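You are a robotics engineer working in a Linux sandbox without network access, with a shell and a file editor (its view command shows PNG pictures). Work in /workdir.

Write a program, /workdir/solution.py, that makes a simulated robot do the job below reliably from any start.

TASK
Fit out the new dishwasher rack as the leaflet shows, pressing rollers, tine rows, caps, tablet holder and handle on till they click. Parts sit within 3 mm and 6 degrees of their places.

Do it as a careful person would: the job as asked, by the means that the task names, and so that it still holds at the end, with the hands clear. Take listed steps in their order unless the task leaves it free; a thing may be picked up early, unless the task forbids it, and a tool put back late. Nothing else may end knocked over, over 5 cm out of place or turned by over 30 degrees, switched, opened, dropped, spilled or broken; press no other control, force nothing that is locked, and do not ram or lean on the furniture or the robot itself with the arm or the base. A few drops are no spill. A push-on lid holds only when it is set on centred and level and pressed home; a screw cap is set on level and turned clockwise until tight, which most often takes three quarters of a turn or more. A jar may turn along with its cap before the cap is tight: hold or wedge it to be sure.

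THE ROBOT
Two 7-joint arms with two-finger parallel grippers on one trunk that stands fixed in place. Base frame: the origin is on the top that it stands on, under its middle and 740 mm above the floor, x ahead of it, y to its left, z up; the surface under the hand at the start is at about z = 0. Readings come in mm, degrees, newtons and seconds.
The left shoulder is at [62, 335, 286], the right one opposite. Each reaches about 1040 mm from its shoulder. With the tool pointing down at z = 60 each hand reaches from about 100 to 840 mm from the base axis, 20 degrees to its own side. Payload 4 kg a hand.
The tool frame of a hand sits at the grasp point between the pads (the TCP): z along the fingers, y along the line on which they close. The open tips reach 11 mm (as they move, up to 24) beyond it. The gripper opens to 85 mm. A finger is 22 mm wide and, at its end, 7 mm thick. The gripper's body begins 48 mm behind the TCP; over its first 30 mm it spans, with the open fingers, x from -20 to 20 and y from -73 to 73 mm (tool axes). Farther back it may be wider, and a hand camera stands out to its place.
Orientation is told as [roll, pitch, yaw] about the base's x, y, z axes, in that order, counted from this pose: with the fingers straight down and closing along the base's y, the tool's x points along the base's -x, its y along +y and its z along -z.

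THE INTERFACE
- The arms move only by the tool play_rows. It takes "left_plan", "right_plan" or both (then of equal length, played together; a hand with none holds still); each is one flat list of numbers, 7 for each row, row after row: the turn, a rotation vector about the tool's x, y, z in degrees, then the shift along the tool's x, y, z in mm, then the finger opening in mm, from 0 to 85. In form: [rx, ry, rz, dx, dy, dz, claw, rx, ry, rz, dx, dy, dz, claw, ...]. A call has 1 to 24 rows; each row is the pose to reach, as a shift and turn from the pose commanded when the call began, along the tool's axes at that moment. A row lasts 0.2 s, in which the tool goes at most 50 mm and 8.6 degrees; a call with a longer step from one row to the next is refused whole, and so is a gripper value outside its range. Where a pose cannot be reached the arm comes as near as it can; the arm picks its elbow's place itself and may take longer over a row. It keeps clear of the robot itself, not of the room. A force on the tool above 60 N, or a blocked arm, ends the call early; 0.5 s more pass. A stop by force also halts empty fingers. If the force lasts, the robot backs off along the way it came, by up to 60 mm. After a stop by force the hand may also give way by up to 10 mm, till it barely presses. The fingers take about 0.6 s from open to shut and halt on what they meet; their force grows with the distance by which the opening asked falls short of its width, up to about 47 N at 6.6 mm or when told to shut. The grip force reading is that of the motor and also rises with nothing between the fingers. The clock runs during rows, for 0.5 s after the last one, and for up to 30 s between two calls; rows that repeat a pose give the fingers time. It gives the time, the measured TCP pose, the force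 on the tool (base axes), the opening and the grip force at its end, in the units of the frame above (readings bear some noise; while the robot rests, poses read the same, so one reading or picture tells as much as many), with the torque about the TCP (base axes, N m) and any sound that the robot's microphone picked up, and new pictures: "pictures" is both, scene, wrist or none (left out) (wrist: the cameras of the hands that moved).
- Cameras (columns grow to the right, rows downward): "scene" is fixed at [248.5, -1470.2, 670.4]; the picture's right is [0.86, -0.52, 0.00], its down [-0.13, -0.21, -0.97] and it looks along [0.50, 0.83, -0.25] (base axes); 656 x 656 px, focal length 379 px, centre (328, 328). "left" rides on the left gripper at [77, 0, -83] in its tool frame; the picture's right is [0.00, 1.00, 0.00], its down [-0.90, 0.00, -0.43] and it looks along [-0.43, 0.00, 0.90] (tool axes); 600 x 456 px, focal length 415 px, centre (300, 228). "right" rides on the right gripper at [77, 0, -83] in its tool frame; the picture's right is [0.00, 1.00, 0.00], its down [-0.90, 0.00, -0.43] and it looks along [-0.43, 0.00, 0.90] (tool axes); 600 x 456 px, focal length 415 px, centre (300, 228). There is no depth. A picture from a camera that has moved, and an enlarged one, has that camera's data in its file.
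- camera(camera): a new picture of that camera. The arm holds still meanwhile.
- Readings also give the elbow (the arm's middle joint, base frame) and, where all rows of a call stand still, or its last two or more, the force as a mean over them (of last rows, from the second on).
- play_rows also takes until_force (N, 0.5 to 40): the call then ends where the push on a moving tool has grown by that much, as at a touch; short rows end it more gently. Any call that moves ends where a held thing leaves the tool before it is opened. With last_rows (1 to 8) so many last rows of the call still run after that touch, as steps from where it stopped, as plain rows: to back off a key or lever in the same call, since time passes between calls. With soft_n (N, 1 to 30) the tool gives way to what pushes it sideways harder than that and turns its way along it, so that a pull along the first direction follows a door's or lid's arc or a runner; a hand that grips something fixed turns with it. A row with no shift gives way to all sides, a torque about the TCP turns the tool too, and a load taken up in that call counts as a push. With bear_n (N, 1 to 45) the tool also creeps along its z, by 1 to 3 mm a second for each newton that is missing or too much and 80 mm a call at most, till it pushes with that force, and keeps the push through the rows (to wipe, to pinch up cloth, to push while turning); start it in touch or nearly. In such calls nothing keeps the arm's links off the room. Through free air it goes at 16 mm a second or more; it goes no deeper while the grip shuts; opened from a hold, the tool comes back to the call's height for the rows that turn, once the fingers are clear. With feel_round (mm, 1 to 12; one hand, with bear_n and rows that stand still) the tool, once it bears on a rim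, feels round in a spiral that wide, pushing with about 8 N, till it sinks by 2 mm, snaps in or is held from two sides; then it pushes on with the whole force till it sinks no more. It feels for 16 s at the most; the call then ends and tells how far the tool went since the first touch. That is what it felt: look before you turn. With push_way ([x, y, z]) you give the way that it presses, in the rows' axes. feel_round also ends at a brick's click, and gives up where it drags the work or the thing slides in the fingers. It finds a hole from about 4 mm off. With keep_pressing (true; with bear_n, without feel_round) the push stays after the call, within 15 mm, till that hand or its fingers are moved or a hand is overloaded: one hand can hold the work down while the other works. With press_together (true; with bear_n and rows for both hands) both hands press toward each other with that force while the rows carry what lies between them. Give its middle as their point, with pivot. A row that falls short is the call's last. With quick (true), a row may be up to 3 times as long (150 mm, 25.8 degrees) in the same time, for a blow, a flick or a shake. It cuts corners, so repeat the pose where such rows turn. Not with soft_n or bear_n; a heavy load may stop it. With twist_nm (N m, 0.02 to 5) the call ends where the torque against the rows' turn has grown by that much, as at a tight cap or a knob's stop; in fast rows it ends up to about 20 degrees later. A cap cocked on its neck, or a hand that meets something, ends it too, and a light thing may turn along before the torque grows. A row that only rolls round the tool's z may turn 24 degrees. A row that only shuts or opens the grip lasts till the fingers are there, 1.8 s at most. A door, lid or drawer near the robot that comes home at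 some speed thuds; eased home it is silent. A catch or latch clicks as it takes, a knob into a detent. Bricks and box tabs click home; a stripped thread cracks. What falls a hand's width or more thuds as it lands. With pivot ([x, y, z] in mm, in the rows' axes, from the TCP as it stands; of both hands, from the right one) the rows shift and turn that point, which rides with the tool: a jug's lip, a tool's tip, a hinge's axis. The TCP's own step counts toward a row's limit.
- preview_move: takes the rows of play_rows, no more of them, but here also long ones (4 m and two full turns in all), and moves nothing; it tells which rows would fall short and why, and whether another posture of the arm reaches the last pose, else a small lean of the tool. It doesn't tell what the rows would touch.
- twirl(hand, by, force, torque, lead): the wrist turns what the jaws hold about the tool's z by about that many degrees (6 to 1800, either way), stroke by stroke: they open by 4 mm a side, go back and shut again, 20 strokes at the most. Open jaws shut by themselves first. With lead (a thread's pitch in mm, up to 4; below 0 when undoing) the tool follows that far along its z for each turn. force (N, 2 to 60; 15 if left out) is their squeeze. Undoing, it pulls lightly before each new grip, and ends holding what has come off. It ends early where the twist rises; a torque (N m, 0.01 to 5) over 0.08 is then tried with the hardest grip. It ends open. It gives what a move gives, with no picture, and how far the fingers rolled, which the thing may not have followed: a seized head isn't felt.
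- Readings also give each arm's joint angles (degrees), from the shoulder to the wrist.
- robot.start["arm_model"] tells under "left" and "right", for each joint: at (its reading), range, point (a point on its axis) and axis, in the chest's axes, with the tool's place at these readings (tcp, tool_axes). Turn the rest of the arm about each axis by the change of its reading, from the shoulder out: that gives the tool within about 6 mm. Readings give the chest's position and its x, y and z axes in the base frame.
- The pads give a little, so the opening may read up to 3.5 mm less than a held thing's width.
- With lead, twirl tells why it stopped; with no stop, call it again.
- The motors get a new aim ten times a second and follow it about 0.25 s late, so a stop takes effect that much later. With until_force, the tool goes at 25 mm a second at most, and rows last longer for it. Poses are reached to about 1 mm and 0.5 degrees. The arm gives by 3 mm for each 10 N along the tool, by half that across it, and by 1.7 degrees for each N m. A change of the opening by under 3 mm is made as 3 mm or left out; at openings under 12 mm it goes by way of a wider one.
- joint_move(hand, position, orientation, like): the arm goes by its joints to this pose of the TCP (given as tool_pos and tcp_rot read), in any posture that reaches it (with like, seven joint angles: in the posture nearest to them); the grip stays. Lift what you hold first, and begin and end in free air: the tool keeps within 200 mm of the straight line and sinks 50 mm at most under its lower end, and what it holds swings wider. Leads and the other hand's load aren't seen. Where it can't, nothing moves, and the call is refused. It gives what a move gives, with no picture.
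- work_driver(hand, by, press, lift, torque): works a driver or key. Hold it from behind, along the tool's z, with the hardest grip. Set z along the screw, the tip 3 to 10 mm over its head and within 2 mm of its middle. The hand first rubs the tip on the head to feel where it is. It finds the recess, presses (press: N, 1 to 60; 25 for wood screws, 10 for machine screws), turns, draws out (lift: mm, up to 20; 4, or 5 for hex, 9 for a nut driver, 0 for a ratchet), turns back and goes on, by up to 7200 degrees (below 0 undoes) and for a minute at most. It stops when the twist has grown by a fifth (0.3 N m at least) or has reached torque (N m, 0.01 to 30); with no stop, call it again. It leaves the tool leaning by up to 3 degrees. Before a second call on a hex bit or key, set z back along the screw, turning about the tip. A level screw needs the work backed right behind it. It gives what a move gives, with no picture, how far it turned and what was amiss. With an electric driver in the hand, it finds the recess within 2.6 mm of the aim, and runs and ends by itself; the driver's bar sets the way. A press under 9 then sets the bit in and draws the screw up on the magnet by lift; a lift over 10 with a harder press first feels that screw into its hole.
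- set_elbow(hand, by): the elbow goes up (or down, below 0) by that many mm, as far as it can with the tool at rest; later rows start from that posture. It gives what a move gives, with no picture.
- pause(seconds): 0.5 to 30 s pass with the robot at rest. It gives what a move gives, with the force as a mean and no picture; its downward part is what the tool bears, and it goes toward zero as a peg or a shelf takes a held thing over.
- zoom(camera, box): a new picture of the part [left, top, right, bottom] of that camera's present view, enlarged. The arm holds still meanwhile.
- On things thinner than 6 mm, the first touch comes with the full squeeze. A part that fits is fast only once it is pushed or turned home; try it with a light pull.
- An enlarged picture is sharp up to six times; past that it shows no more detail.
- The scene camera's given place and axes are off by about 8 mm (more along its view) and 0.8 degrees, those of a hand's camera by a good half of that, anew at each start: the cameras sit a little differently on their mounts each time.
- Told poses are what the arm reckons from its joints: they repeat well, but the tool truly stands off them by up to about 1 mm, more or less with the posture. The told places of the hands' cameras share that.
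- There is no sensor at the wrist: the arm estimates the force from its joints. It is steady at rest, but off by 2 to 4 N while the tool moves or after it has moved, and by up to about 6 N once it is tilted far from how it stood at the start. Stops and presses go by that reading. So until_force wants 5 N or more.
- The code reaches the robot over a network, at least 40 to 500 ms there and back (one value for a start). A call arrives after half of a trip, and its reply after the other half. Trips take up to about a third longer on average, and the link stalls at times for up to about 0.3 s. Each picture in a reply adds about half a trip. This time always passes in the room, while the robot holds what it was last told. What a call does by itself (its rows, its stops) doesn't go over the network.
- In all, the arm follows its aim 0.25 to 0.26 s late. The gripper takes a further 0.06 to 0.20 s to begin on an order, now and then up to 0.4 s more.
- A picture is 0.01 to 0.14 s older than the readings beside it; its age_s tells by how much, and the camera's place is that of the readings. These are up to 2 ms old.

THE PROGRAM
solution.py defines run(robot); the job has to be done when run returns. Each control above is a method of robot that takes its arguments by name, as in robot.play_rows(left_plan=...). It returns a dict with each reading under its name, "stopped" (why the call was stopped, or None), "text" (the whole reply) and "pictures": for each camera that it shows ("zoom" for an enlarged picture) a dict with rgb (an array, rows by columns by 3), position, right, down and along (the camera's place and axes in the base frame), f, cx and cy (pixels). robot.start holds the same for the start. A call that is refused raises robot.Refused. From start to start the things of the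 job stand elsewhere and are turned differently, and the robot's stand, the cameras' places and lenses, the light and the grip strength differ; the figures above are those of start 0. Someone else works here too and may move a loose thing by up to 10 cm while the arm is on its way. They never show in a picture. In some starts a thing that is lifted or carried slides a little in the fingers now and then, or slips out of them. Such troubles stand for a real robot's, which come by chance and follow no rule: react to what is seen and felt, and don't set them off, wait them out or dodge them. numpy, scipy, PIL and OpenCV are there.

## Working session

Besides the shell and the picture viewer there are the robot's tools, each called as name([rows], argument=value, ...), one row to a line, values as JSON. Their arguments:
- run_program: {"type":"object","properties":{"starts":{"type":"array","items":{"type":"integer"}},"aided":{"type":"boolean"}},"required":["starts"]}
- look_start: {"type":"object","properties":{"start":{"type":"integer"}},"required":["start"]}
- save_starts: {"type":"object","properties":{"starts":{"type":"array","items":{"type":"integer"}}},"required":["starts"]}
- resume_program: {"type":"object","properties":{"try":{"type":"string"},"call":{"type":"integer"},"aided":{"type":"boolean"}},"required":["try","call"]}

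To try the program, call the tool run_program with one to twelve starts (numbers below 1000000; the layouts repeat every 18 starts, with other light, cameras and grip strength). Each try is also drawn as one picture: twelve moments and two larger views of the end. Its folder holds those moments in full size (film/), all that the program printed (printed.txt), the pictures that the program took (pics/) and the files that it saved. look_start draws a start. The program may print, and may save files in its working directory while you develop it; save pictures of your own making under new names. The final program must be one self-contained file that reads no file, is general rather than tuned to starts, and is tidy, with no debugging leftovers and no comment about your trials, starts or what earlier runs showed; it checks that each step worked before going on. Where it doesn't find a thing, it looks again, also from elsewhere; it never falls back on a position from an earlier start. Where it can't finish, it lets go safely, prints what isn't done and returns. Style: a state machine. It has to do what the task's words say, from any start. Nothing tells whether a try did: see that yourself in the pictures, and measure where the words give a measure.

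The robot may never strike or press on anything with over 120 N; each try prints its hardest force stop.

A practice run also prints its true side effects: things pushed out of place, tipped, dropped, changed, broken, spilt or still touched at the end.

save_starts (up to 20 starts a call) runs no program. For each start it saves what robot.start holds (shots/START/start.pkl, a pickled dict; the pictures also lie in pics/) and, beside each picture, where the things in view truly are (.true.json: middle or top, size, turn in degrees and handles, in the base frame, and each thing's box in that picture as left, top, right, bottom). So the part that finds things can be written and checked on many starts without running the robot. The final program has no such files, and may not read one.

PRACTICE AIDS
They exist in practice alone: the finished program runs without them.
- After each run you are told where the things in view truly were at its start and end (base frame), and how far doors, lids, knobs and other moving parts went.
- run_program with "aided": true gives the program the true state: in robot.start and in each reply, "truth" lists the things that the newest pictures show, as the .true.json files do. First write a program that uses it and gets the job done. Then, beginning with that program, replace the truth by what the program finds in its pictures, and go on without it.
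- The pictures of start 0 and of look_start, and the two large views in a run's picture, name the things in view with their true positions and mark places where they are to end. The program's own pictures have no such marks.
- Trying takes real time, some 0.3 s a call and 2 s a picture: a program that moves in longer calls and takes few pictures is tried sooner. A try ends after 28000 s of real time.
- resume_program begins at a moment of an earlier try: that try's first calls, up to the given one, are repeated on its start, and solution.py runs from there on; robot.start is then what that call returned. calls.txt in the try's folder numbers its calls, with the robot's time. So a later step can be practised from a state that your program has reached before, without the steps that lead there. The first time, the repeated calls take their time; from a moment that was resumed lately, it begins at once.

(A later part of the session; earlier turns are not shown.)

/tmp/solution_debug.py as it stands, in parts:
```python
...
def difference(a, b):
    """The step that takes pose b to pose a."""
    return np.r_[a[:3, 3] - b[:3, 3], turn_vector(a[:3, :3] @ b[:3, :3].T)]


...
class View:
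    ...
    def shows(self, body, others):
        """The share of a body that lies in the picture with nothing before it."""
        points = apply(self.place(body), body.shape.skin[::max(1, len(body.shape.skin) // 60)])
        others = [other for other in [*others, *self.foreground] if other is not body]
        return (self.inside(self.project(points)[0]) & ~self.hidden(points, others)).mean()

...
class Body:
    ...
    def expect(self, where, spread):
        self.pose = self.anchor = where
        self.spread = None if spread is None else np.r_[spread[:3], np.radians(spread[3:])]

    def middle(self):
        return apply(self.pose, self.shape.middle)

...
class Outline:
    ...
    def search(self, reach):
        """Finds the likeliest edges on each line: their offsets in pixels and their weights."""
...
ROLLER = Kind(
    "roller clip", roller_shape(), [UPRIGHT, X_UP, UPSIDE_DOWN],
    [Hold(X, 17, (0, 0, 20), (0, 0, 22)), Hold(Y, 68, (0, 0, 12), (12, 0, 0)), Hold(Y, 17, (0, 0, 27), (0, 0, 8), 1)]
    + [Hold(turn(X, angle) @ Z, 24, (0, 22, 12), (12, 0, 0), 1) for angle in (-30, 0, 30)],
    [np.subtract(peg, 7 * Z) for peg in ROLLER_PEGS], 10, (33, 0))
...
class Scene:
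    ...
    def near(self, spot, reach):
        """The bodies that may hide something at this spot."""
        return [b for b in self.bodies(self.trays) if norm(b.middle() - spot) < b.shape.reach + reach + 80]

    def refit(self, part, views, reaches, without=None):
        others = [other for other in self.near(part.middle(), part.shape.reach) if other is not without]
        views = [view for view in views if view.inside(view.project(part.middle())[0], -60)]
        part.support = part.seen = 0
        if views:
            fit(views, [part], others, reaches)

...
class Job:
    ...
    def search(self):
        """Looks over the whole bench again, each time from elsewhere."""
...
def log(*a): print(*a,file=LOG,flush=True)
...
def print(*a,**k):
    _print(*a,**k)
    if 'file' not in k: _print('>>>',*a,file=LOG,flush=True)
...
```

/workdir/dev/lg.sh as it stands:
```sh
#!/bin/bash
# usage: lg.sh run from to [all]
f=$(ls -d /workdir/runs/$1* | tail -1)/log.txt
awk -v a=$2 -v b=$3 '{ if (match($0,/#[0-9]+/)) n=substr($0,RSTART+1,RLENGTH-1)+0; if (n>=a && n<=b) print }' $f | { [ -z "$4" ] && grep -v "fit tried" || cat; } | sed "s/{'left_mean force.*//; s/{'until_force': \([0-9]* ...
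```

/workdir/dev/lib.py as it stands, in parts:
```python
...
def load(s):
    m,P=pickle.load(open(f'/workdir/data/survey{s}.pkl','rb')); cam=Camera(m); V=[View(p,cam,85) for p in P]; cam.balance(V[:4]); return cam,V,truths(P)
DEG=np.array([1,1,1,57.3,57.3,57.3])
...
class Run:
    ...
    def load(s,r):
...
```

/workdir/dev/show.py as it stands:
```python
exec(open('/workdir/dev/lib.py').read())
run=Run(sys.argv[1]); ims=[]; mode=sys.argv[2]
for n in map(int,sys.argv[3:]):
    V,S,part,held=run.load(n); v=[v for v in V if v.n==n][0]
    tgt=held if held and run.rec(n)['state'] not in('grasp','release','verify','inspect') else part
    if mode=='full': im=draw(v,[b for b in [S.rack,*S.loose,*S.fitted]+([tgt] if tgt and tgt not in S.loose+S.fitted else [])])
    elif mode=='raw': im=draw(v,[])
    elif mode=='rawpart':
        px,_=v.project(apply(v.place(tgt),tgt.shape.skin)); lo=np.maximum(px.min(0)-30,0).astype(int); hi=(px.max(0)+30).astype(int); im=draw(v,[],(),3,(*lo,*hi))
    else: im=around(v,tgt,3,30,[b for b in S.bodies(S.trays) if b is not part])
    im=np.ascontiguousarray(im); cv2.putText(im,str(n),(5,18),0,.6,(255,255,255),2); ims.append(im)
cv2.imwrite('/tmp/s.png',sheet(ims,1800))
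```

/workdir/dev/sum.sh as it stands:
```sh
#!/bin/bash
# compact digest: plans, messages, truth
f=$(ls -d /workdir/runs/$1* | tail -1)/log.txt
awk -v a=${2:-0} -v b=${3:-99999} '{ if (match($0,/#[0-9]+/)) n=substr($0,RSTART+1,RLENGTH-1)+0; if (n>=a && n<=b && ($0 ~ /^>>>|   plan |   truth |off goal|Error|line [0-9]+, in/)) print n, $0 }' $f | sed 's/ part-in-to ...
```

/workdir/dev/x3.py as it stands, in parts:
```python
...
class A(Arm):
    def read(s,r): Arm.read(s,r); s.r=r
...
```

View /tmp/s.png

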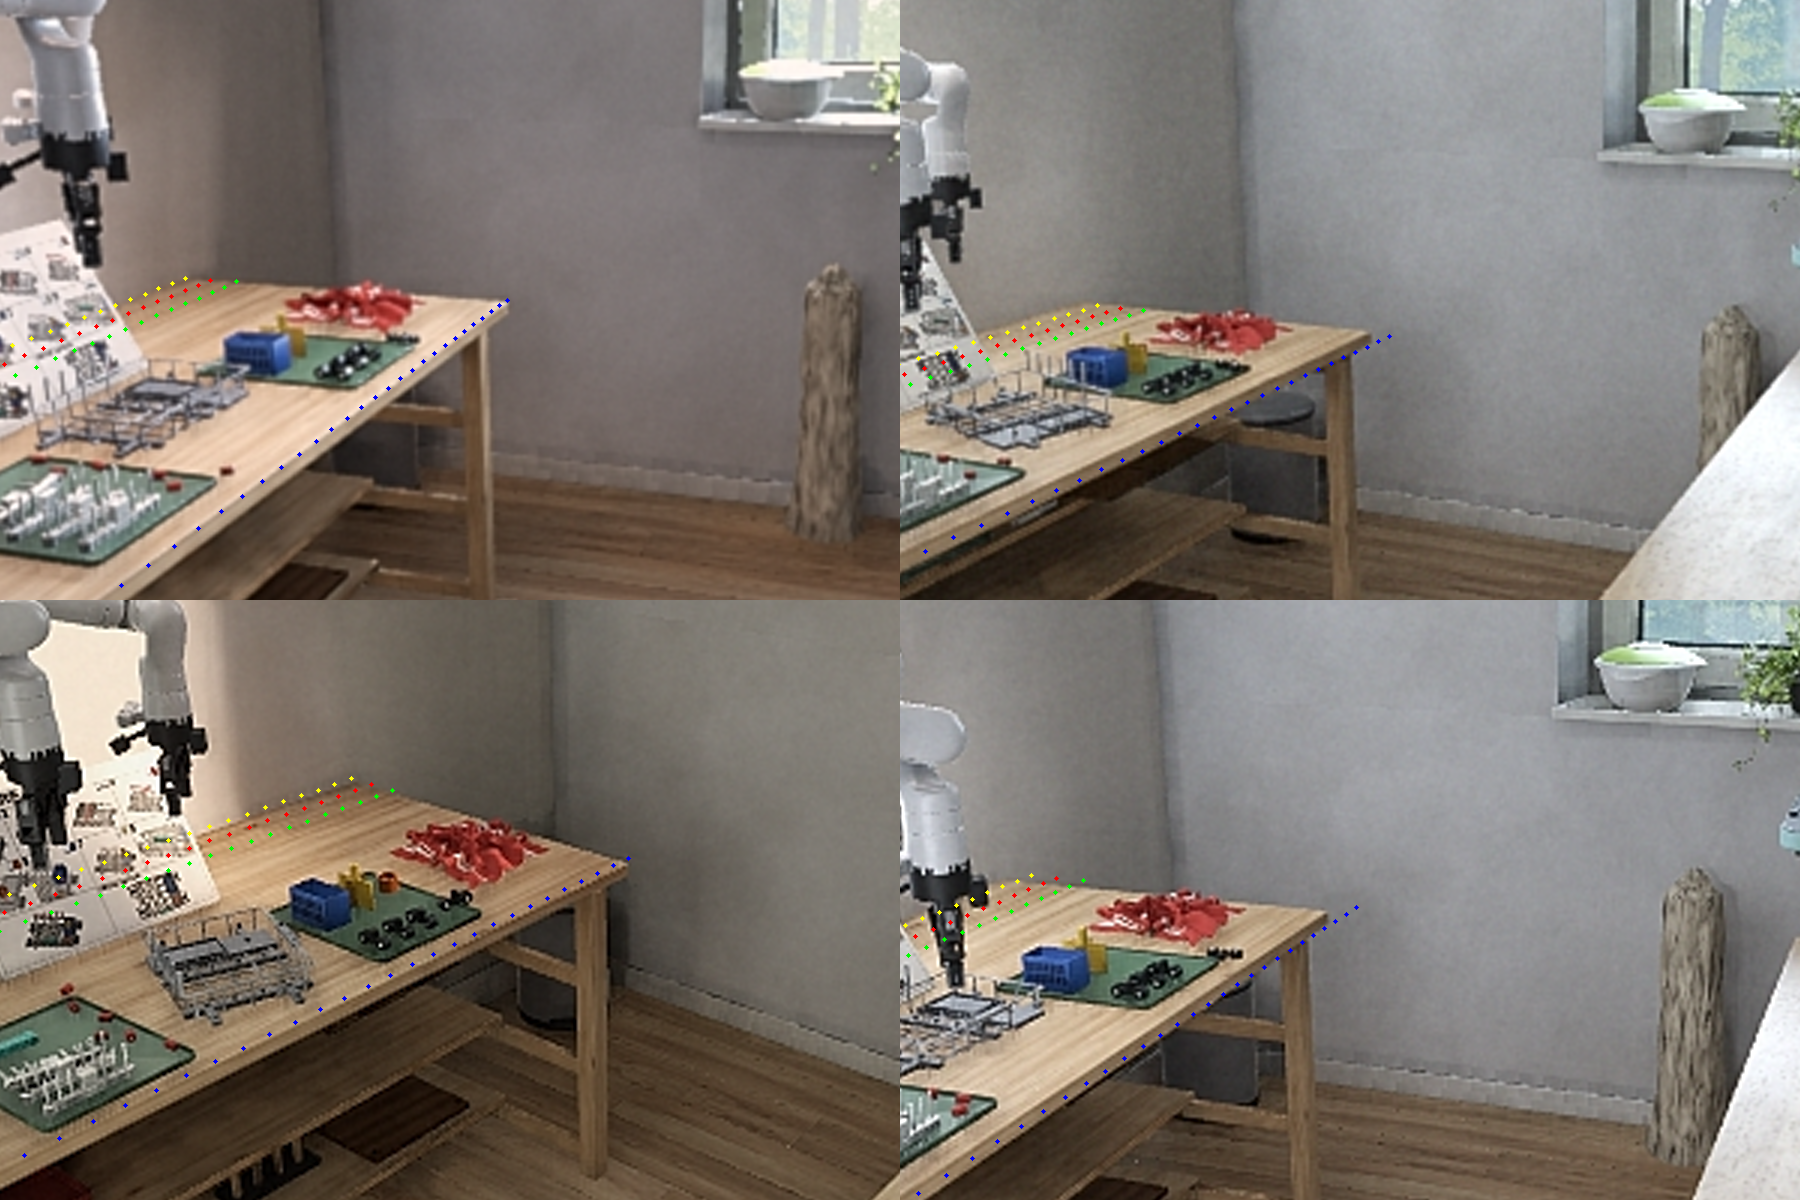

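```bash
cd /workdir; dev/sum.sh 024_start3 0 330; echo; dev/sum.sh 024_start16 1056 1330 | cut -c1-1500; echo;  dev/sum.sh 024_start12 1173 | cut -c1-1500; dev/lg.sh 024_start12 1074 1093 | grep -v "set_\|LINK"
```

```text
30 T clip [-0.1 0.8 -1.4] 0 mine 0 [4.0, 37.0];30 plan S0.3 h1 15d/0>15d/0 g76,76;45 >>> roller clip: it slipped out;61 T clip [0.7 0.8 -1.1] 0 mine 0 [4.0, 37.0];61 plan S0.4 h1 15d/0>15d/0 g76,76;81 off goal i [0.1 -0.5 8.7 0.1 -0. -0.] ;95 off goal p [0.1 -0.6 5.1 0.3 9.9 -0.8] ;112 
>>> fitted a roller clip;112 T clip [0.1 0.2 0.4] 0 mine 0 [3.0, 36.0];124 T clip [0.2 0.3 -1.2] 0 mine 0 [4.0, 37.0];124 plan r0:6.1 h1 22u/0>22u/0 g76,76;159 T clip [0.1 -0.2 -2.1] 0 mine 0 [0.0, 33.0];159 plan S6.0 h2 7d/0>7d/0 g33,33;179 off goal i [-0.1 -0. 0.8 -0.2 0. -0.1] ;184 off goal p [0.6 0.3 0.7 -1. 0.4 -0.1] ;202 
>>> fitted a roller clip;202 T clip [0.5 -0.1 0.4] 0 mine 0 [3.0, 36.0];212 T clip [-0.1 0.3 -1.1] 90 mine 90 [0.0, 18.0];212 plan r0:13.8 h1 30d/0>59u/0 g76,76;245 T clip [0.2 -0.4 -2.3] 0 mine 0 [0.0, 33.0];245 plan S0.5 h1 7d/0>7d/0 g76,76;266 off goal i [-0. 0.6 1.5 0.2 0. -0.2] ;278 off goal p [0.6 0.2 1.5 -0.1 -0.2 -0.5] ;300 
>>> fitted a roller clip;300 T clip [-0.2 0.3 -0.3] 0 mine 0 [3.0, 36.0];308 T clip [-0.1 0.5 -1.] 90 mine 90 [0.0, 17.0];308 plan r1:18.6 h1 29u/0>29u/0 g76,76;

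1056 
>>> fitted a cutlery holder;1056 T holder [0.3 0.1 0.1] 0 mine 1 [10.0, 72.0];1063 T divider [0.9 -0.2 -0.2] 0 mine 0 [4.0, 86.0];1063 plan S0.1 h3 7u/0>7u/0 g24,24;1083 off goal i [0.1 0.2 1.1 -0.1 0.3 -0.] ;1094 
>>> fitted a cutlery divider;1094 T divider [0.6 0.3 -0.2] 0 mine 0 [14.0, 96.0];1102 T handle [-0.3 0. -0.8] 90 mine 90 [0.0, 17.0];1102 plan r0:15.2 h1 37d/0>52u/0 g85,85;1131 T handle [0. 0.8 0.1] 0 mine 0 [4.0, 26.0];1131 plan S0.0 h0 0d/0>0u/0 g20,20;1147 >>> handle: the fingers did not close on it;1158 T handle [0.5 0.7 -0.2] 0 mine 0 [4.0, 26.0];1158 plan S0.0 h0 0u/0>0u/0 g20,20;1175 >>> handle: the fingers did not close on it;1183 T handle [0.2 0.6 0.1] 0 mine 0 [4.0, 26.0];1183 plan S0.0 h0 0u/0>0u/0 g20,20;1198 >>> handle: the fingers did not close on it;1209 T handle [0.2 0.2 -0.1] 0 mine 1 [4.0, 26.0];1209 plan S0.1 h0 1d/1>0u/0 g20,20;1222 >>> handle: the fingers did not close on it;1230 T handle [-0.2 -0.1 -0.] 0 mine 1 [4.0, 26.0];1230 plan S0.3 h0 7d/0>7d/0 g20,20;1243 >>> handle: the fingers did not close on it;1250 T handle [0.4 -0.1 0.] 0 mine 0 [4.0, 26.0];1250 plan S0.2 h0 7d/0>7d/0 g20,20;1268 >>> handle: the fingers did not close on it;1275 T handle [0.7 0.1 -0.4] 0 mine 0 [4.0, 26.0];1275 plan S0.2 h0 7u/0>7u/0 g20,20;1291 >>> handle: the fingers did not close on it;1300 T handle [0.4 -0. -0.1] 0 mine 0 [4.0, 26.0];1300 plan S0.2 h0 7u/0>7u/0 g20,20;1316 >>> handle: the fingers did not close on it;1328 T handle [0.2 -0. -0.1] 0 mine 0 [4.0, 26.0];1328 plan S0.2 h0 7d/0>7d/0 g20,20;

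1173 
>>> fitted a cutlery holder;1173 T holder [0.4 -1.4 0.3] 0 mine 1 [10.0, 72.0];1180 T divider [0.9 -0.7 0.5] 0 mine 0 [4.0, 86.0];1180 plan S0.1 h2 7u/0>6u/0 g24,24;1197 off goal i [-0.1 -0.2 52. -0.1 0.1 0.] ;1198 >>> cutlery divider: it did not go on its seat;1201 >>> cutlery divider: it slid in the fingers;1210 off goal i [1.3 -1. 51.9 0.2 -0.2 -0.] ;1211 >>> cutlery divider: it did not go on its seat;1214 >>> cutlery divider: it slid in the fingers;1225 off goal i [-0.3 1.5 0.6 0.1 -0.5 -0.2] ;1235 
>>> fitted a cutlery divider;1235 T divider [0.1 -0.5 0.3] 0 mine 1 [14.0, 96.0];1244 T handle [-0.3 -0. -0.3] 90 mine 90 [4.0, 21.0];1244 plan S8.9 h1 44d/0>45u/0 g85,85;1265 off goal i [-0.3 0. 9.9 -0.1 -0.2 0.1] ;1277 off goal p [-0. -0.2 0.1 0.6 -1.8 -0.4] snap;1281 
>>> fitted a handle;1281 T handle [0.8 -1.3 -0.5] 0 mine 0 [52.0, 74.0];1285 >>> the rack is fitted out;
 #1074 play n=1 p[663.7 529.2 67.6] F[0.2 0. 1.4] w56.1/19 
 #1075 play u15 n=4 p[663.4 528.9 83.4] F[-0.2 1.5 -1.7] w56.1/18 
== carry #1075 t=1883 cpu=103
 #1077 play n=11 p[573. 466.6 169.9] F[ 0.9 1.4 -1. ] w56.1/18 
 #1078 play n=10 p[457.3 404.7 180. ] F[ 1.4 0.4 -0.6] w56.1/18 
 #1079 camera
 fit held cutlery holder sup 0.96 n79 d[-0.5 -0.1 -0.2 0.2 0.1 -0.2] at[-0.6 -0. 32.6] 
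 fit held cutlery holder sup 0.96 n79 d[-0.6 -0.2 -0.2 0.2 0.2 -0.2] at[-0.7 -0.1 32.7] 
 fit follow rack sup 0.86 n443 d[ 0.7 0.5 0.6 -0.1 -0.1 0.1] at[531. 337.1 44.6] 
== align #1079 t=1890 cpu=103
 #1080 play u7 n=20 p[457.9 405.2 89.7] F[-0.4 0.4 -0.1] w56.1/19 
 #1081 camera
 fit held cutlery holder sup 0.95 n79 d[-0.4 -0.2 -0.4 0.2 0.2 -0.1] at[-0.5 -0.1 32.5] 
 fit held cutlery holder sup 0.95 n79 d[-0.4 -0.2 -0.4 0.2 0.2 -0.1] at[-0.5 -0.1 32.5] 
 fit follow rack sup 0.75 n217 d[-0.5 0.2 0.9 -0.1 -0. 0. ] at[530.5 337.3 44.9] 
== insert #1081 t=1894 cpu=103
 #1082 play n=2 p[457.3 405. 85.2] F[ 0.5 -0.2 0.6] w56.1/18 
 #1083 play n=2 p[457.3 404.9 85.3] F[ 0.3 -0.2 0.6] w56.1/18 
 #1084 play n=2 p[458.4 405.7 84.9] F[-0.6 -0.9 0.8] w56.1/18 
 #1085 play u7 n=11 p[458.7 405.8 80.6] F[ 0.1 -1.3 0.8] w56.1/18 TOUCH row 7
 off goal i [ 1.1 0.6 6.4 0.2 -0.2 -0.2] 
== retry #1085 t=1900 cpu=103
 #1086 play n=11 p[458.7 406.1 181.1] F[ 0.1 1.1 -1.5] w56.1/19 
>>> cutlery holder: it did not go on its seat
== replan #1086 t=1903 cpu=103
== carry #1086 t=1903 cpu=104
 #1087 play n=2 p[457.8 405.3 180.6] F[ 1.3 1.6 -0.9] w56.1/19 
 #1088 camera
 fit held cutlery holder sup 0.96 n83 d[ 0.2 -0.1 -0.3 0.1 1.2 -0.1] at[-0.4 -0. 32.6] 
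 fit held cutlery holder sup 0.97 n83 d[ 0.2 -0.1 -0.3 0.1 1.1 -0.1] at[-0.4 -0.1 32.5] 
 fit follow rack sup 0.86 n442 d[ 0.3 -0. 0.6 -0.1 -0.1 -0. ] at[530.7 337.3 44.6] 
== align #1088 t=1904 cpu=104
 #1089 play u7 n=20 p[458. 405.4 89.6] F[ 1.4 -0.5 4.6] w56.1/18 
 #1090 camera
 fit held cutlery holder sup 0.95 n83 d[ 0.4 -0.2 -0.6 0.2 0.9 -0.1] at[-0. -0.1 32.2] 
 fit held cutlery holder sup 0.96 n83 d[ 0.5 -0.2 -0.8 0.2 0.9 -0.1] at[ 0. -0.1 32.1] 
 fit follow rack sup 0.71 n200 d[-0.2 -0.1 0.5 -0.1 -0.1 0.1] at[530.5 337.2 44.6] 
== insert #1090 t=1909 cpu=104
 #1091 play n=3 p[457.2 406.4 84.5] F[ 0.9 -1.2 2.7] w56.1/18 
 #1092 play u7 n=11 p[457.6 406.5 81.2] F[ 0.9 -1.6 1.2] w56.1/18 TOUCH row 7
 off goal i [ 0.1 1.6 7.7 0.2 0.2 -0.3] 
== retry #1092 t=1913 cpu=104
 #1093 play n=11 p[457.2 406.5 179.6] F[ 0.6 -0.6 -2. ] w56.1/19 
>>> cutlery holder: it did not go on its seat
== replan #1093 t=1916 cpu=104
== carry #1093 t=1916 cpu=105
```

```bash
cd /workdir; dev/lg.sh 024_start16 1138 1146 | grep -v "set_\|LINK"; dev/lg.sh 024_start3 72 104 | grep -v "set_\|LINK"|cut -c1-150; python3 dev/show.py 024_start12 full 1081 1090 1196
```

```text
 #1138 play n=1 p[693.6 573.8 95.9] F[-0.6 2.1 1.6] w20.3/0 
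 #1139 play u7 n=9 p[694.2 573.5 61. ] F[-0.1 2.2 0.3] w20.3/0 
 #1140 play u7 n=8 p[693. 573. 35.7] F[-0.4 1.8 1.4] w20.3/0 
 #1141 play n=2 p[693.2 573.1 36. ] F[-0.6 1.6 0.8] w20.3/0 
 #1142 play n=2 p[694.2 572.9 35.8] F[-0.3 2.3 0.7] w20.3/0 
 #1143 play n=1 p[694.2 572.9 35.7] F[-0.3 2.4 0.7] w14.1/44 
 #1144 play n=1 p[694.2 572.9 35.7] F[-0.3 2.3 0.7] w19.5/0 
 #1145 play n=5 p[693.8 572.9 61.3] F[ 0.1 1.3 -1.2] w19.5/0 
 #1146 play n=3 p[693.9 572.7 94.9] F[ 0.2 0.9 -0.2] w19.5/0 
 #72 play n=9 p[638.7 285.2 126.8] F[ 0.3 -1.2 1.2] w68.0/35 
 #73 play n=8 p[398.7 231.7 124. ] F[-0.4 -0.2 1.7] w68.0/35 
 #74 play u7 n=8 p[400. 231.8 92.7] F[ 0. -0.7 1.4] w68.0/35 
 #75 camera
 fit held roller clip sup 0.79 n166 d[ 0.4 0.8 -0.6 -0.5 -1.9 -0.1] at[-0.3 0.7 5.9] 
 fit held roller clip sup 0.79 n166 d[ 0.4 0.9 -0.8 -0.8 -2.1 -0.3] at[-0.2 0.7 5.8] 
 fit follow rack sup 0.80 n422 d[-0.1 -1. 0.6 0.1 -0.1 -0.2] at[463.5 385. 44.6] 
== align #75 t=141 cpu=19
 #76 play u7 n=11 p[400. 230.4 43.4] F[ 0.2 -1.2 2. ] w68.0/35 
 #77 camera
 fit held roller clip sup 0.82 n165 d[ 0.3 0.8 -0.8 -0.5 -2.3 -0.1] at[-0.2 0.7 5.7] 
 fit held roller clip sup 0.82 n165 d[ 0.4 0.9 -0.9 -0.8 -2.4 -0.4] at[-0.1 0.7 5.6] 
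 fit follow rack sup 0.82 n208 d[-0.3 0.1 0.4 0.1 -0.1 0.1] at[463.2 385.1 44.4] 
== insert #77 t=144 cpu=20
 #78 play n=3 p[399.8 231.8 37.8] F[-0.7 -0.4 2.5] w68.0/35 
 #79 play n=2 p[399.8 231.9 37.8] F[-1.2 -0.5 1.8] w68.0/35 
 #80 play n=2 p[400. 230.7 38. ] F[-1.2 -1.2 1.7] w68.0/35 
 #81 play u7 n=12 p[400.2 230.7 33.7] F[-1. -0.6 0.9] w68.0/46 TOUCH row 6
 off goal i [ 0.1 -0.5 8.7 0.1 -0. -0. ] 
== press #81 t=150 cpu=20
 #82 play n=2 p[400.2 230.8 33.8] F[-1.7 -0.1 5.9] w68.0/46 
 #83 play n=2 p[400.2 230.8 33.7] F[-4. -1.1 13.5] w68.0/46 
 #84 play n=2 p[400.2 230.8 33.7] F[-5.2 -0.6 21.1] w68.0/46 
 #85 play n=2 p[399.9 231.1 31.2] F[-5.3 -0.4 20.2] w68.0/45 
 #86 play n=2 p[400. 231.1 27.1] F[-5. -1.3 17.3] w68.0/46 
 #87 play n=2 p[400. 231.1 27.1] F[-6.3 -0.4 24.4] w68.0/46 
 #88 play n=2 p[399.9 231.1 27. ] F[-6.5 -1.9 28.8] w68.0/46 
 #89 play n=2 p[399.9 231.1 26.9] F[-5.6 -0.1 29. ] w67.6/46 
 #90 play n=2 p[400. 231.1 26. ] F[-5.6 0.2 29.5] w67.6/46 
 #91 play n=2 p[400.1 230.9 25.5] F[-4.1 0.3 28.8] w67.6/46 
 #92 play n=2 p[400.1 231. 24. ] F[-5. -1.9 27.1] w67.6/45 
 #93 play n=2 p[399.8 230.3 21.5] F[-2.1 -2.5 24.9] w67.2/43 
 #94 play n=2 p[399.3 231. 21.6] F[ 1.4 -1.7 5.5] w67.2/43 
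 #95 camera
 fit held roller clip sup 0.19 n162 d[-0.3 -0.1 -0.4 -0.2 -0.8 0.1] at[-1.2 -0.1 6.3] 
 fit held roller clip sup 0.40 n170 d[ 1.1 0.2 -4.9 2.8 5.5 -1. ] at[-1.6 1. 2.3] 
 fit follow rack sup 0.69 n75 d[-0.3 0.3 -0.4 -0.1 0. -0.1] at[463. 385.5 43.6] 
 off goal p [ 0.1 -0.6 5.1 0.3 9.9 -0.8] 
== release #95 t=164 cpu=20
 #96 play n=1 p[399. 231.1 21.5] F[-0.2 -0.1 1.2] w76.3/0 
 #97 play n=5 p[397.7 232.4 43.8] F[0.3 0.3 1.3] w76.3/0 
 #98 play n=3 p[398.8 231.4 82.1] F[ 0.5 -0.1 1.1] w76.3/0 
 #99 play n=1 p[398.7 231.4 81.9] F[0.5 0. 1.1] w85.2/0 
== tamp #99 t=170 cpu=20
 #100 play n=1 p[398.7 231.4 81.9] F[ 0.4 -0.1 1.1] w0.0/37 
 #101 play n=13 p[399.8 233.8 127. ] F[-1.3 0.2 1. ] w0.0/37 
 #102 play u7 n=8 p[400.3 233.1 92.9] F[-0.1 -0.7 0.7] w0.0/38 
 #103 play u7 n=6 p[400.3 232.9 69.2] F[-0.6 -0.1 1.3] w0.0/37 
 #104 play u7 n=10 p[400.7 233.1 60.4] F[-0.7 -0.4 1.3] w0.0/37 TOUCH row 10Traceback (most recent call last):
  File "/workdir/dev/show.py", line 4, in <module>
    V,S,part,held=run.load(n); v=[v for v in V if v.n==n][0]
                  ~~~~~~~~^^^
  File "<string>", line 29, in load
  File "<string>", line 27, in rec
IndexError: list index out of range
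```

```bash
cd /workdir; python3 - <<'E'
import glob,re,collections
W=collections.defaultdict(list)
for f in sorted(glob.glob('runs/0*/log.txt')):
    if int(f[5:8])<18: continue
    L=open(f).read().split('\n'); kind=None
    for i,l in enumerate(L):
        m=re.search(r'fit grasp ([a-z ]+) sup',l)
        if m: kind=m.group(1)
        m=re.search(r'plan \S+ h(\d)',l)
        if m: h=m.group(1)
        if l.startswith('== grasp'): ing=True
        elif l.startswith('=='): ing=False
        m=re.search(r'n=1 .* w([\d.]+)/(\d+)',l)
        if m and 'ing' in dir() and ing and int(m.group(2))>5: W[kind,h].append(float(m.group(1)))
for k in sorted(W): print(k,sorted(collections.Counter(W[k]).items()))
E
python3 dev/show.py 024_start12 full 1081 1090; dev/lg.sh 024_start12 1186 1212 | grep -v "set_\|LINK"|cut -c1-150
```

```text
('cutlery divider', '1') [(15.6, 1), (16.0, 2), (16.1, 2)]
('cutlery divider', '2') [(16.1, 1)]
('cutlery divider', '3') [(16.0, 1), (16.1, 1)]
('cutlery holder', '0') [(55.9, 2), (56.0, 2), (56.1, 3)]
('handle', '0') [(14.1, 21)]
('handle', '1') [(84.7, 2), (84.8, 1), (84.9, 2)]
('handle', '2') [(19.9, 3)]
('prong cap', '0') [(13.3, 1), (13.6, 18), (13.7, 17), (13.9, 5), (14.0, 1), (14.1, 3)]
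('prong cap', '1') [(18.7, 3), (18.8, 1), (18.9, 6), (19.0, 1), (19.2, 2)]
('roller clip', '0') [(16.6, 1), (16.7, 1)]
('roller clip', '1') [(67.9, 4), (68.0, 24), (68.1, 6)]
('roller clip', '2') [(16.8, 3)]
('roller clip', '5') [(23.7, 1)]
('tablet holder', '0') [(36.7, 1), (36.8, 1), (37.2, 4), (37.5, 1), (37.7, 1), (37.9, 6), (38.0, 1), (38.1, 1)]
('tine row', '0') [(11.8, 3), (11.9, 3), (12.0, 9), (12.1, 3)]
('tine row', '1') [(56.2, 2), (56.3, 1), (56.4, 7)]
('tine row', '2') [(36.0, 2)]
 #1186 play u7 n=8 p[720.8 586.2 94.4] F[ 0.9 -0.2 1.8] w23.6/0 
 #1187 play n=1 p[720.9 586.3 94.6] F[ 0.8 -0.1 2.1] w16.1/35 
 #1188 play u15 n=4 p[721. 586.4 109.6] F[ 1.4 -0.8 -1.1] w16.1/34 
== carry #1188 t=2082 cpu=116
 #1189 play n=13 p[458.2 403.8 193.2] F[ 2.4 -0.2 0.6] w16.1/35 
 #1190 play u7 n=3 p[459.6 403.8 187.8] F[ 1. -0.5 1.7] w16.1/36 
 #1191 camera
 fit held cutlery divider sup 0.96 n94 d[-0.4 -0.3 0.6 0.2 0.1 0.3] at[-4.1 -0.2 49.4] 
 fit held cutlery divider sup 0.96 n95 d[-0.5 -0.3 0.8 0.2 0.1 0.3] at[-4.2 -0.2 49.5] 
 fit follow rack sup 0.86 n424 d[-0.1 0.1 0.5 -0.1 -0.1 0. ] at[530.6 337. 44.5] 
== align #1191 t=2087 cpu=116
 #1192 play u7 n=5 p[458.7 402.6 170.8] F[ 0.9 -0.8 1.1] w16.1/35 
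 #1193 camera
 fit held cutlery divider sup 0.97 n94 d[-0.3 -0.3 0.4 0.2 0.1 0.3] at[-4. -0.1 49.2] 
 fit held cutlery divider sup 0.97 n94 d[-0.4 -0.3 0.5 0.2 0.1 0.4] at[-4.1 -0.1 49.3] 
 fit follow rack sup 0.86 n420 d[-0.3 0.1 0.6 -0.2 -0. -0.1] at[530.3 337.1 44.6] 
 fit follow_part cutlery holder sup 0.71 n21 d[ 1.1 -1.1 0. 0. 0. -1.3] at[458.2 403.7 41.4] 
== insert #1193 t=2089 cpu=116
 #1194 play n=3 p[458.7 401.3 165.8] F[0.6 0.4 1.2] w16.1/35 
 #1195 play n=2 p[459.1 402.5 165.9] F[ 0.5 -0.3 0.6] w16.1/35 
 #1196 play n=2 p[458.6 401.4 165.6] F[ 0.3 -0.2 0.1] w16.1/35 
 #1197 play u7 n=24 p[458.9 401.5 155.7] F[0.8 0.8 2.2] w16.1/35 TOUCH row 6
 off goal i [-0.1 -0.2 52. -0.1 0.1 0. ] 
== retry #1197 t=2094 cpu=116
 #1198 play n=4 p[458.9 401.9 183.2] F[ 0.3 1.2 -1.9] w16.1/34 
>>> cutlery divider: it did not go on its seat
== replan #1198 t=2095 cpu=116
== carry #1198 t=2095 cpu=117
 #1199 play n=2 p[458.6 401.6 193.7] F[ 0.5 1.2 -1.5] w16.1/35 
 #1200 play u7 n=3 p[459.1 401.5 187.2] F[0.8 0.7 1.3] w16.1/35 
 #1201 camera
 fit held cutlery divider sup 0.20 n95 d[ 0.1 0. 0.1 -0.3 0.4 1.1] at[-3.9 -0.1 48.8] 
 fit held cutlery divider sup 0.43 n92 d[-13.9 -0.3 3.3 0.1 -7.2 1.9] at[-12.5 0.1 53. ] 
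>>> cutlery divider: it slid in the fingers
== replan #1201 t=2098 cpu=117
== carry #1201 t=2098 cpu=118
 #1202 play n=3 p[461.3 397.6 193. ] F[ 0.5 0.8 -0.5] w16.1/35 
 #1203 play u7 n=3 p[461.1 397.8 187.1] F[0.3 0.2 2.3] w16.1/35 
 #1204 camera
 fit held cutlery divider sup 0.97 n92 d[ 0.2 -0. -0.2 0. 0. 0.1] at[-10. -0.1 47.6] 
 fit held cutlery divider sup 0.97 n92 d[ 0.2 -0. -0.3 0. 0. 0.1] at[-9.9 -0.1 47.5] 
 fit follow rack sup 0.86 n434 d[-0. 0.1 0.5 -0.2 -0.1 -0. ] at[530.2 337.2 44.5] 
== align #1204 t=2102 cpu=118
 #1205 play u7 n=5 p[460.4 398. 169.2] F[ 1.3 -2. 4.1] w16.1/35 
 #1206 camera
 fit held cutlery divider sup 0.97 n92 d[ 0.1 -0. -0.2 0. 0. 0.1] at[-10. -0.1 47.6] 
 fit held cutlery divider sup 0.97 n92 d[ 0.2 -0. -0.3 0. 0. 0.1] at[-10. -0.1 47.6] 
 fit follow rack sup 0.86 n429 d[ 0.1 0. 0.5 -0.2 -0.1 0. ] at[530.3 337.2 44.5] 
 fit follow_part cutlery holder sup 0.74 n20 d[ 0.5 -0.3 0. 0. 0. 1.3] at[458.7 403.6 41.2] 
== insert #1206 t=2104 cpu=118
 #1207 play n=3 p[462.4 396.2 164.2] F[-0.2 0.2 2.7] w16.1/35 
 #1208 play n=2 p[462.5 396.4 164.9] F[ 0.8 -0.2 1.2] w16.1/34 
 #1209 play n=2 p[462.3 396.5 164.4] F[0.9 0. 1.3] w16.1/35 
 #1210 play u7 n=24 p[462.9 396.7 154.3] F[1. 0.4 1.2] w16.1/34 TOUCH row 6
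 off goal i [ 1.3 -1. 51.9 0.2 -0.2 -0. ] 
== retry #1210 t=2109 cpu=118
 #1211 play n=4 p[462.4 396.4 181.3] F[ 1.1 -1.4 -1.7] w16.1/35 
>>> cutlery divider: it did not go on its seat
== replan #1211 t=2111 cpu=118
== carry #1211 t=2111 cpu=119
 #1212 play n=2 p[461.4 398.2 192.5] F[1.3 0. 0.1] w16.1/34 
```

View /tmp/s.png

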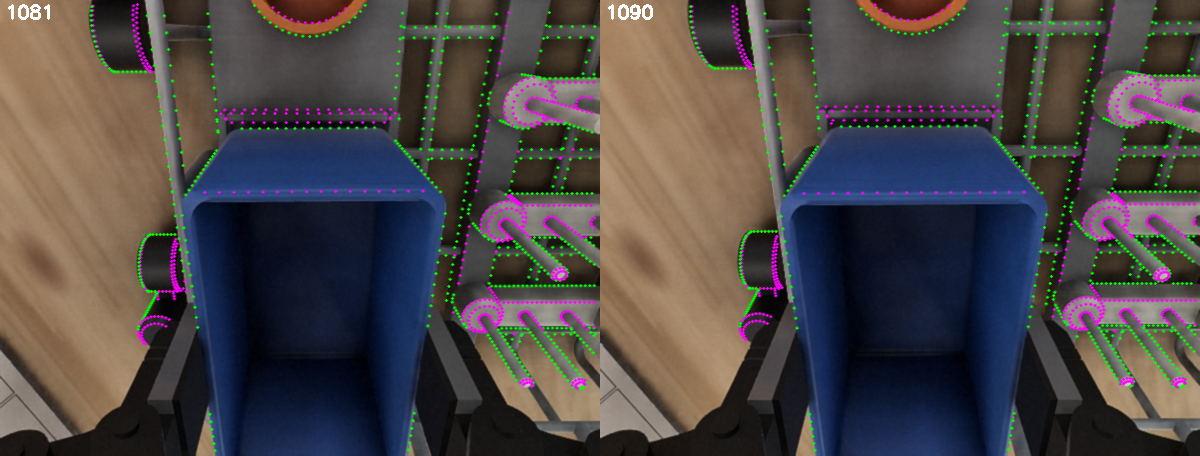

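```bash
cd /workdir; cat > dev/r1.py <<'E'
exec(open('/workdir/dev/lib.py').read())
for name in sys.argv[1:]:
    run=Run(name); out={}
    for r in run.R:
        if not r['views'] or r['state'] not in('inspect','look_round','verify','check','carry','align'): continue
        V,S,part,held=run.load(r)
        for k,b in enumerate(S.fitted):
            if b.kind is not ROLLER: continue
            if len(out.get(k,[]))>=9: continue
            vs=[v for v in V if v.shows(b,S.near(b.middle(),0))>0.6]
            if not vs: continue
            b.expect(b.pose,np.array([2,2,1,1,1,8])); S.refit(b,vs,(4,2,.6))
            if b.support>.6: out.setdefault(k,[]).append('%d:%.1f'%(r['n'],(difference(b.pose,b.anchor)*DEG)[5]))
    for k in out: print(name,k,' '.join(out[k]))
E
python3 dev/r1.py 024_start3 024_start5 024_start7 024_start12 024_start13 024_start16; dev/lg.sh 024_start3 104 112 | cut -c1-120; dev/sum.sh 024_start3 308 400
```

```text
024_start3 0 212:-6.4 431:-5.6 625:-5.7 634:-5.9 638:-5.3 752:-5.7 758:-6.6 809:-6.2 818:-6.3
024_start3 1 578:3.4 592:2.4 594:2.4 625:4.7 634:3.6 638:3.2 649:2.7 741:3.6 748:3.5
024_start3 3 625:-0.1 634:-0.2 712:-0.1 758:0.1 1041:-0.3 1043:-0.5 1097:0.2 1104:0.5 1108:-0.2
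024_start3 2 1248:-0.1 1255:-0.2 1260:-0.4 1274:0.0
024_start5 0 90:-0.0 134:-0.5 454:0.4 550:0.9 777:0.3 924:0.9 1196:-1.1 1260:-0.7
024_start5 1 222:0.7 833:-0.7 835:-0.4 924:-0.9 926:-0.6 1070:-0.3 1125:-0.5 1151:-0.6 1163:-0.5
024_start5 2 454:2.3 467:-1.0 777:0.3 1005:0.8 1021:0.4 1023:-0.9 1059:-0.4 1066:-0.6 1070:0.4
024_start5 3 454:2.1 1021:0.5 1023:0.1 1059:-0.8 1066:-0.3 1070:-0.8 1125:-0.8 1172:-1.4 1181:-1.1
024_start7 0 92:1.2 441:-0.2 481:0.0 520:-0.7 591:-0.7 637:-0.0 661:1.1 680:0.1 689:0.5
024_start7 2 221:0.8 234:0.2 292:-0.2 305:0.6 789:1.6 796:2.0
024_start7 1 497:0.3 499:0.2 568:2.4 591:0.6 661:-0.2 689:-0.4 714:-0.3 716:-0.8 755:0.2
024_start7 3 753:-0.6 789:-0.0 796:0.1 808:0.7
024_start12 3 550:-0.6 605:0.8 632:0.1 1044:0.9 1191:0.0 1193:1.0 1201:1.3 1204:0.1 1206:0.1
024_start12 0 605:1.6 607:1.5 648:0.3 650:1.5 1061:0.8 1285:0.0
024_start12 1 648:1.0 650:0.6 796:1.7 870:1.4 915:0.4 953:0.7 977:1.4 1129:1.3 1135:2.1
024_start12 2 1044:0.2 1046:-0.1 1061:-1.3 1191:0.6 1193:0.9 1201:1.1 1204:0.6 1206:0.7 1214:0.3
024_start13 2 245:-0.4 477:-0.8 587:-1.2 595:-1.4 839:0.3 846:1.2 851:-1.0
024_start13 0 258:0.3 448:0.5 544:1.0 599:0.2 839:-0.6 846:-0.8
024_start13 1 564:2.3 587:-0.0 595:0.1 599:0.3 610:0.4 651:0.3 653:0.3 673:0.2 793:0.2
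024_start13 3 587:0.3 595:-0.0 599:0.5 839:-1.7 846:-0.8 851:0.1
024_start16 0 101:0.8 233:-1.4 1026:0.4 1209:0.4 1230:0.4 1250:0.3 1275:0.6 1300:0.6 1369:0.3
024_start16 1 205:0.4 233:0.7 273:0.4 473:0.5 697:0.6 701:0.2 774:0.9 778:-0.2 780:0.1
024_start16 2 458:-0.3 507:0.6 635:0.1 683:0.2 1077:-0.0 1079:0.5
024_start16 3 507:1.0 535:0.8 757:-0.0 857:0.1 973:1.2 1043:0.3 1094:0.3
 #104 play u7 n=10 p[400.7 233.1 60.4] F[-0.7 -0.4 1.3] w0.0/37 TOUCH row 10
 #105 play n=2 p[401. 233.2 60.2] F[-1.5 0. 7.3] w0.0/37 
 #106 play n=2 p[401.2 233.2 60.1] F[-2.7 0.3 12.3] w0.0/37 
 #107 play n=2 p[400.8 233.2 59.2] F[-3.6 0.4 18.1] w0.0/36 {'heard': 'snap'}
 #108 play n=2 p[400.7 233.1 59.3] F[0.4 0.7 5.1] w0.0/37 
 #109 play n=1 p[400.7 233.1 59.3] F[0.5 0.8 5. ] w0.0/36 
 #110 play n=5 p[399.5 232.9 82.2] F[ 0.7 -1.2 1.6] w0.0/37 
 #111 play n=3 p[400.9 233.2 119.3] F[-0.1 -0.8 0.4] w0.0/37 
 #112 play n=1 p[400.8 233.2 119.2] F[-0.1 -0.7 0.4] w84.8/0 
== verify #112 t=192 cpu=20
>>> fitted a roller clip
 truth roller clip [0.1 0.2 0.4] 0 mine 0 [3.0, 36.0]
== choose #112 t=192 cpu=20
== inspect #112 t=192 cpu=20
308 T clip [-0.1 0.5 -1.] 90 mine 90 [0.0, 17.0];308 plan r1:18.6 h1 29u/0>29u/0 g76,76;342 T clip [-0.5 1. -1.] 90 mine 90 [0.0, 18.0];342 plan r0:10.7 h1 30d/0>59u/0 g76,76;380 T clip [0.5 -0.1 -0.9] 0 mine 0 [4.0, 37.0];380 plan S0.3 h1 15d/0>14d/0 g74,76;
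```

```bash
cd /workdir; dev/lg.sh 024_start3 159 202 | grep -v "set_\|LINK"|cut -c1-140; grep -h -B3 "slid in" runs/02[0-4]*/log.txt runs/01[89]*/log.txt | grep "fit held" | grep -v "prong" | cut -c1-120
```

```text
 #159 camera
 fit follow rack sup 0.81 n354 d[ 0.5 -0.8 0.1 0.1 -0. 0.1] at[463.4 384.5 44.1] 
 fit level roller clip sup 0.82 n365 d[ 0. 0. 0. 0. -0. 0.1] at[609.1 286.8 14.9] 
 fit level roller clip sup 0.76 n366 d[ 0. 0.1 -1. 0. -0. 0.2] at[609.1 286.9 15.4] 
 truth roller clip [ 0.1 -0.2 -2.1] 0 mine 0 [0.0, 33.0]
== prepare #159 t=269 cpu=23
 plan S6.0 h2 7d/0>7d/0 g33,33 part-in-tool [ 2.5 0. 21. ] pick [609. 287. 46.5] place [307.7 325.7 51. ]
== grasp #159 t=269 cpu=24
 #160 play n=10 p[580.2 276.4 127.3] F[ 0.9 -1. 2.6] w85.2/0 
 #161 play n=10 p[583.1 288.5 117. ] F[-0.4 -0.6 0.6] w85.2/0 
 #162 play n=9 p[608.9 287.3 115.6] F[-0.3 0.1 -0.3] w85.2/0 
 #163 play u7 n=3 p[609.3 286.5 106.2] F[-0.3 0.5 -0.5] w85.2/0 
 #164 camera
 fit grasp roller clip sup 0.71 n178 d[0.1 0.7 0.1 0.6 0.1 0. ] at[609.1 287.3 15. ] 
 #165 play n=1 p[609.3 286.6 106.4] F[-0.2 0.5 -0.6] w32.9/0 
 #166 play u7 n=8 p[608.8 286.8 71.9] F[-0.7 -1.3 0.6] w32.9/0 
 #167 play u7 n=8 p[609.2 287.4 47.1] F[-1.4 -0.5 4.7] w32.9/0 
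 #168 play n=2 p[609.3 287.2 47. ] F[-1.2 -0.5 4.6] w32.9/0 
 #169 play n=2 p[609.4 287.7 47. ] F[-0.9 -0.1 5.1] w32.9/0 
 #170 play n=1 p[610.2 288. 47.5] F[0.5 0.8 4.4] w16.8/36 
 #171 play u15 n=4 p[608.7 287.1 60.5] F[ 0.6 -0.1 1.1] w16.8/36 
== carry #171 t=291 cpu=24
 #172 play n=12 p[308.3 326.6 155.7] F[ 0.6 -0.2 -1.4] w16.8/36 
 #173 camera
 fit held roller clip sup 0.87 n138 d[-0.3 0.7 -0. 0.4 -0.9 1.3] at[ 3.8 0.7 31.3] 
 fit held roller clip sup 0.85 n145 d[-0.3 0.6 -0. 0.6 -1. 1.4] at[ 3.8 0.8 31.3] 
 fit follow rack sup 0.87 n285 d[ 0.4 1.3 -0.3 0.2 -0. -0.1] at[463.8 385.8 43.7] 
== align #173 t=294 cpu=24
 #174 play u7 n=19 p[307.1 327. 68.3] F[-0.4 0.4 1. ] w16.8/37 
 #175 camera
 fit held roller clip sup 0.54 n139 d[-0. 0.7 0.2 0.4 0.6 1.2] at[ 3.7 0.7 31.6] 
 fit held roller clip sup 0.54 n145 d[-0.2 0.6 0.2 0.5 0.2 1.3] at[ 3.6 0.7 31.6] 
 fit follow rack sup 0.90 n286 d[ 0. -0.2 -0.2 0.1 -0. 0. ] at[463.9 385.6 43.8] 
== insert #175 t=299 cpu=24
 #176 play n=3 p[308.2 328.4 63.8] F[0. 0.2 0.9] w16.8/36 
 #177 play n=2 p[308.2 328.4 63.9] F[-0.1 0.2 0.9] w16.8/36 
 #178 play n=2 p[307.4 327.4 64. ] F[-0.3 0.5 0.9] w16.8/37 
 #179 play u7 n=12 p[307.7 328.1 51.9] F[-0.8 -0.5 2.1] w16.8/36 TOUCH row 10
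 off goal i [-0.1 -0. 0.8 -0.2 0. -0.1] 
== press #179 t=305 cpu=24
 #180 play n=2 p[307.8 327.8 51.7] F[-1.5 0.9 10.1] w16.8/37 
 #181 play n=2 p[307.8 328.1 51.7] F[-1.2 -1.1 15.4] w16.8/37 
 #182 play n=2 p[308. 328. 51.6] F[-1.7 0.1 23.9] w16.8/36 
 #183 play n=2 p[307.6 327.7 51.8] F[-0.3 0.5 4.6] w16.8/36 
 #184 camera
 fit held roller clip sup 0.62 n146 d[-0.2 0.8 0.1 0.1 -0.5 1.3] at[ 3.8 0.8 31.4] 
 fit held roller clip sup 0.63 n143 d[-0.3 0.8 0.1 0.1 -0.8 1.3] at[ 3.8 0.8 31.4] 
 fit follow rack sup 0.90 n266 d[-0.3 -0.1 -0. 0. -0. 0. ] at[463.6 385.6 44. ] 
 off goal p [ 0.6 0.3 0.7 -1. 0.4 -0.1] 
== release #184 t=309 cpu=24
 #185 play n=1 p[306.8 328.1 51.9] F[-1.8 0.1 1. ] w33.6/0 
 #186 play n=5 p[307. 327.7 76.3] F[ 0. -0.4 0.5] w33.6/0 
 #187 play n=3 p[306.5 328. 120.2] F[-1.1 -0.3 0.2] w33.6/0 
 #188 play n=1 p[306.6 328. 120. ] F[-1.1 -0.3 0.2] w84.8/0 
== tamp #188 t=315 cpu=24
 #189 play n=1 p[306.5 328. 119.9] F[-1.1 -0.3 0.2] w0.0/38 
 #190 play n=3 p[311.1 327.3 126.9] F[ 0.8 -1.2 1.2] w0.0/38 
 #191 play u7 n=8 p[310.7 327. 94.5] F[0. 0.1 0.1] w0.0/38 
 #192 play u7 n=7 p[310.7 326.4 68.4] F[1.4 0.8 0.5] w0.0/37 
 #193 play u7 n=10 p[311.7 327.2 60.8] F[0.2 0.5 1.6] w0.0/38 TOUCH row 9
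 #194 play n=2 p[311.8 326.8 60.6] F[0.9 1.3 8.1] w0.0/37 
 #195 play n=2 p[312.9 326.3 60.3] F[ 1.6 1. 14.4] w0.0/37 
 #196 play n=2 p[313.6 326.7 59.8] F[ 2.6 1.8 18.5] w0.0/37 
 #197 play n=2 p[311.9 327.1 59.4] F[-0.1 1.9 25.8] w0.0/38 {'heard': 'snap'}
 #198 play n=2 p[311.7 327.1 59.6] F[2.5 1.8 3.6] w0.0/38 
 #199 play n=1 p[311.7 327.1 59.6] F[2.5 1.8 3.6] w0.0/38 
 #200 play n=5 p[312.1 325.6 83.3] F[-0.4 -1.3 -0.2] w0.0/38 
 #201 play n=3 p[313.6 324.7 119.3] F[-0.3 -0.5 0.7] w0.0/38 
 #202 play n=1 p[313.6 324.7 119.3] F[-0.3 -0.5 0.7] w84.8/0 
== verify #202 t=336 cpu=24
>>> fitted a roller clip
 truth roller clip [ 0.5 -0.1 0.4] 0 mine 0 [3.0, 36.0]
== choose #202 t=336 cpu=24
== inspect #202 t=336 cpu=24
      fit held tine row sup 0.84 n248 d[-0.1 -0.1  3.6  1.4 -4.7  0.4] at[-2.8  8.1 22.9] 
      fit held tine row sup 0.95 n279 d[-1.5 -0.3  7.6  0.7 -0.5  0.3] at[-4.1  8.  26.7] 
      fit held cutlery divider sup 0.20 n95 d[ 0.1  0.   0.1 -0.3  0.4  1.1] at[-3.9 -0.1 48.8] 
      fit held cutlery divider sup 0.43 n92 d[-13.9  -0.3   3.3   0.1  -7.2   1.9] at[-12.5   0.1  53. ] 
      fit held cutlery divider sup 0.16 n92 d[-0.3  0.5  0.  -0.9 -0.7  1.4] at[-10.    0.2  48. ] 
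      fit held cutlery divider sup 0.41 n57 d[-14.8   0.5   5.9  -1.1  -7.    2.3] at[-20.3   0.3  55.7] 
      fit held roller clip sup 0.66 n108 d[-0.1  0.3  0.9  0.2  1.5 -0. ] at[-1.2  0.3  7.6] 
      fit held roller clip sup 0.77 n117 d[ 2.9  0.1 -1.1  0.2  3.4  0.4] at[1.2 0.2 5.4] 
      fit held roller clip sup 0.66 n152 d[ 0.2  0.1 -0.7  0.4 -2.1  0.4] at[ 4.4  0.3 13.1] 
      fit held roller clip sup 0.77 n149 d[ 1.5  0.1 -1.7  0.6 -2.   0.3] at[ 5.7  0.3 12.1] 
      fit held handle sup 0.68 n45 d[-0.5 -0.3  1.1  0.3 -2.3  0.5] at[-0.4 -1.3 25.4] 
      fit held handle sup 0.88 n42 d[ 1.5  0.1  4.1  0.2  3.3 -0.2] at[ 1.4 -0.9 28.5] 
      fit held handle sup 0.66 n43 d[-0.1 -0.   0.9 -0.1 -0.6  0.2] at[ 1.4 -0.9 29.4] 
      fit held handle sup 0.87 n43 d[ 0.7  0.   2.6 -0.2  2.3  0.1] at[ 2.2 -0.9 31.1] 
      fit held tablet holder sup 0.39 n62 d[ 0.8 -0.6  0.4  1.1  1.5 -0.8] at[-2.  -0.3 22.4] 
      fit held tablet holder sup 0.92 n56 d[ 5.7  0.2 -3.5  0.  18.5 -0.1] at[-1.   0.2 19.7] 
```

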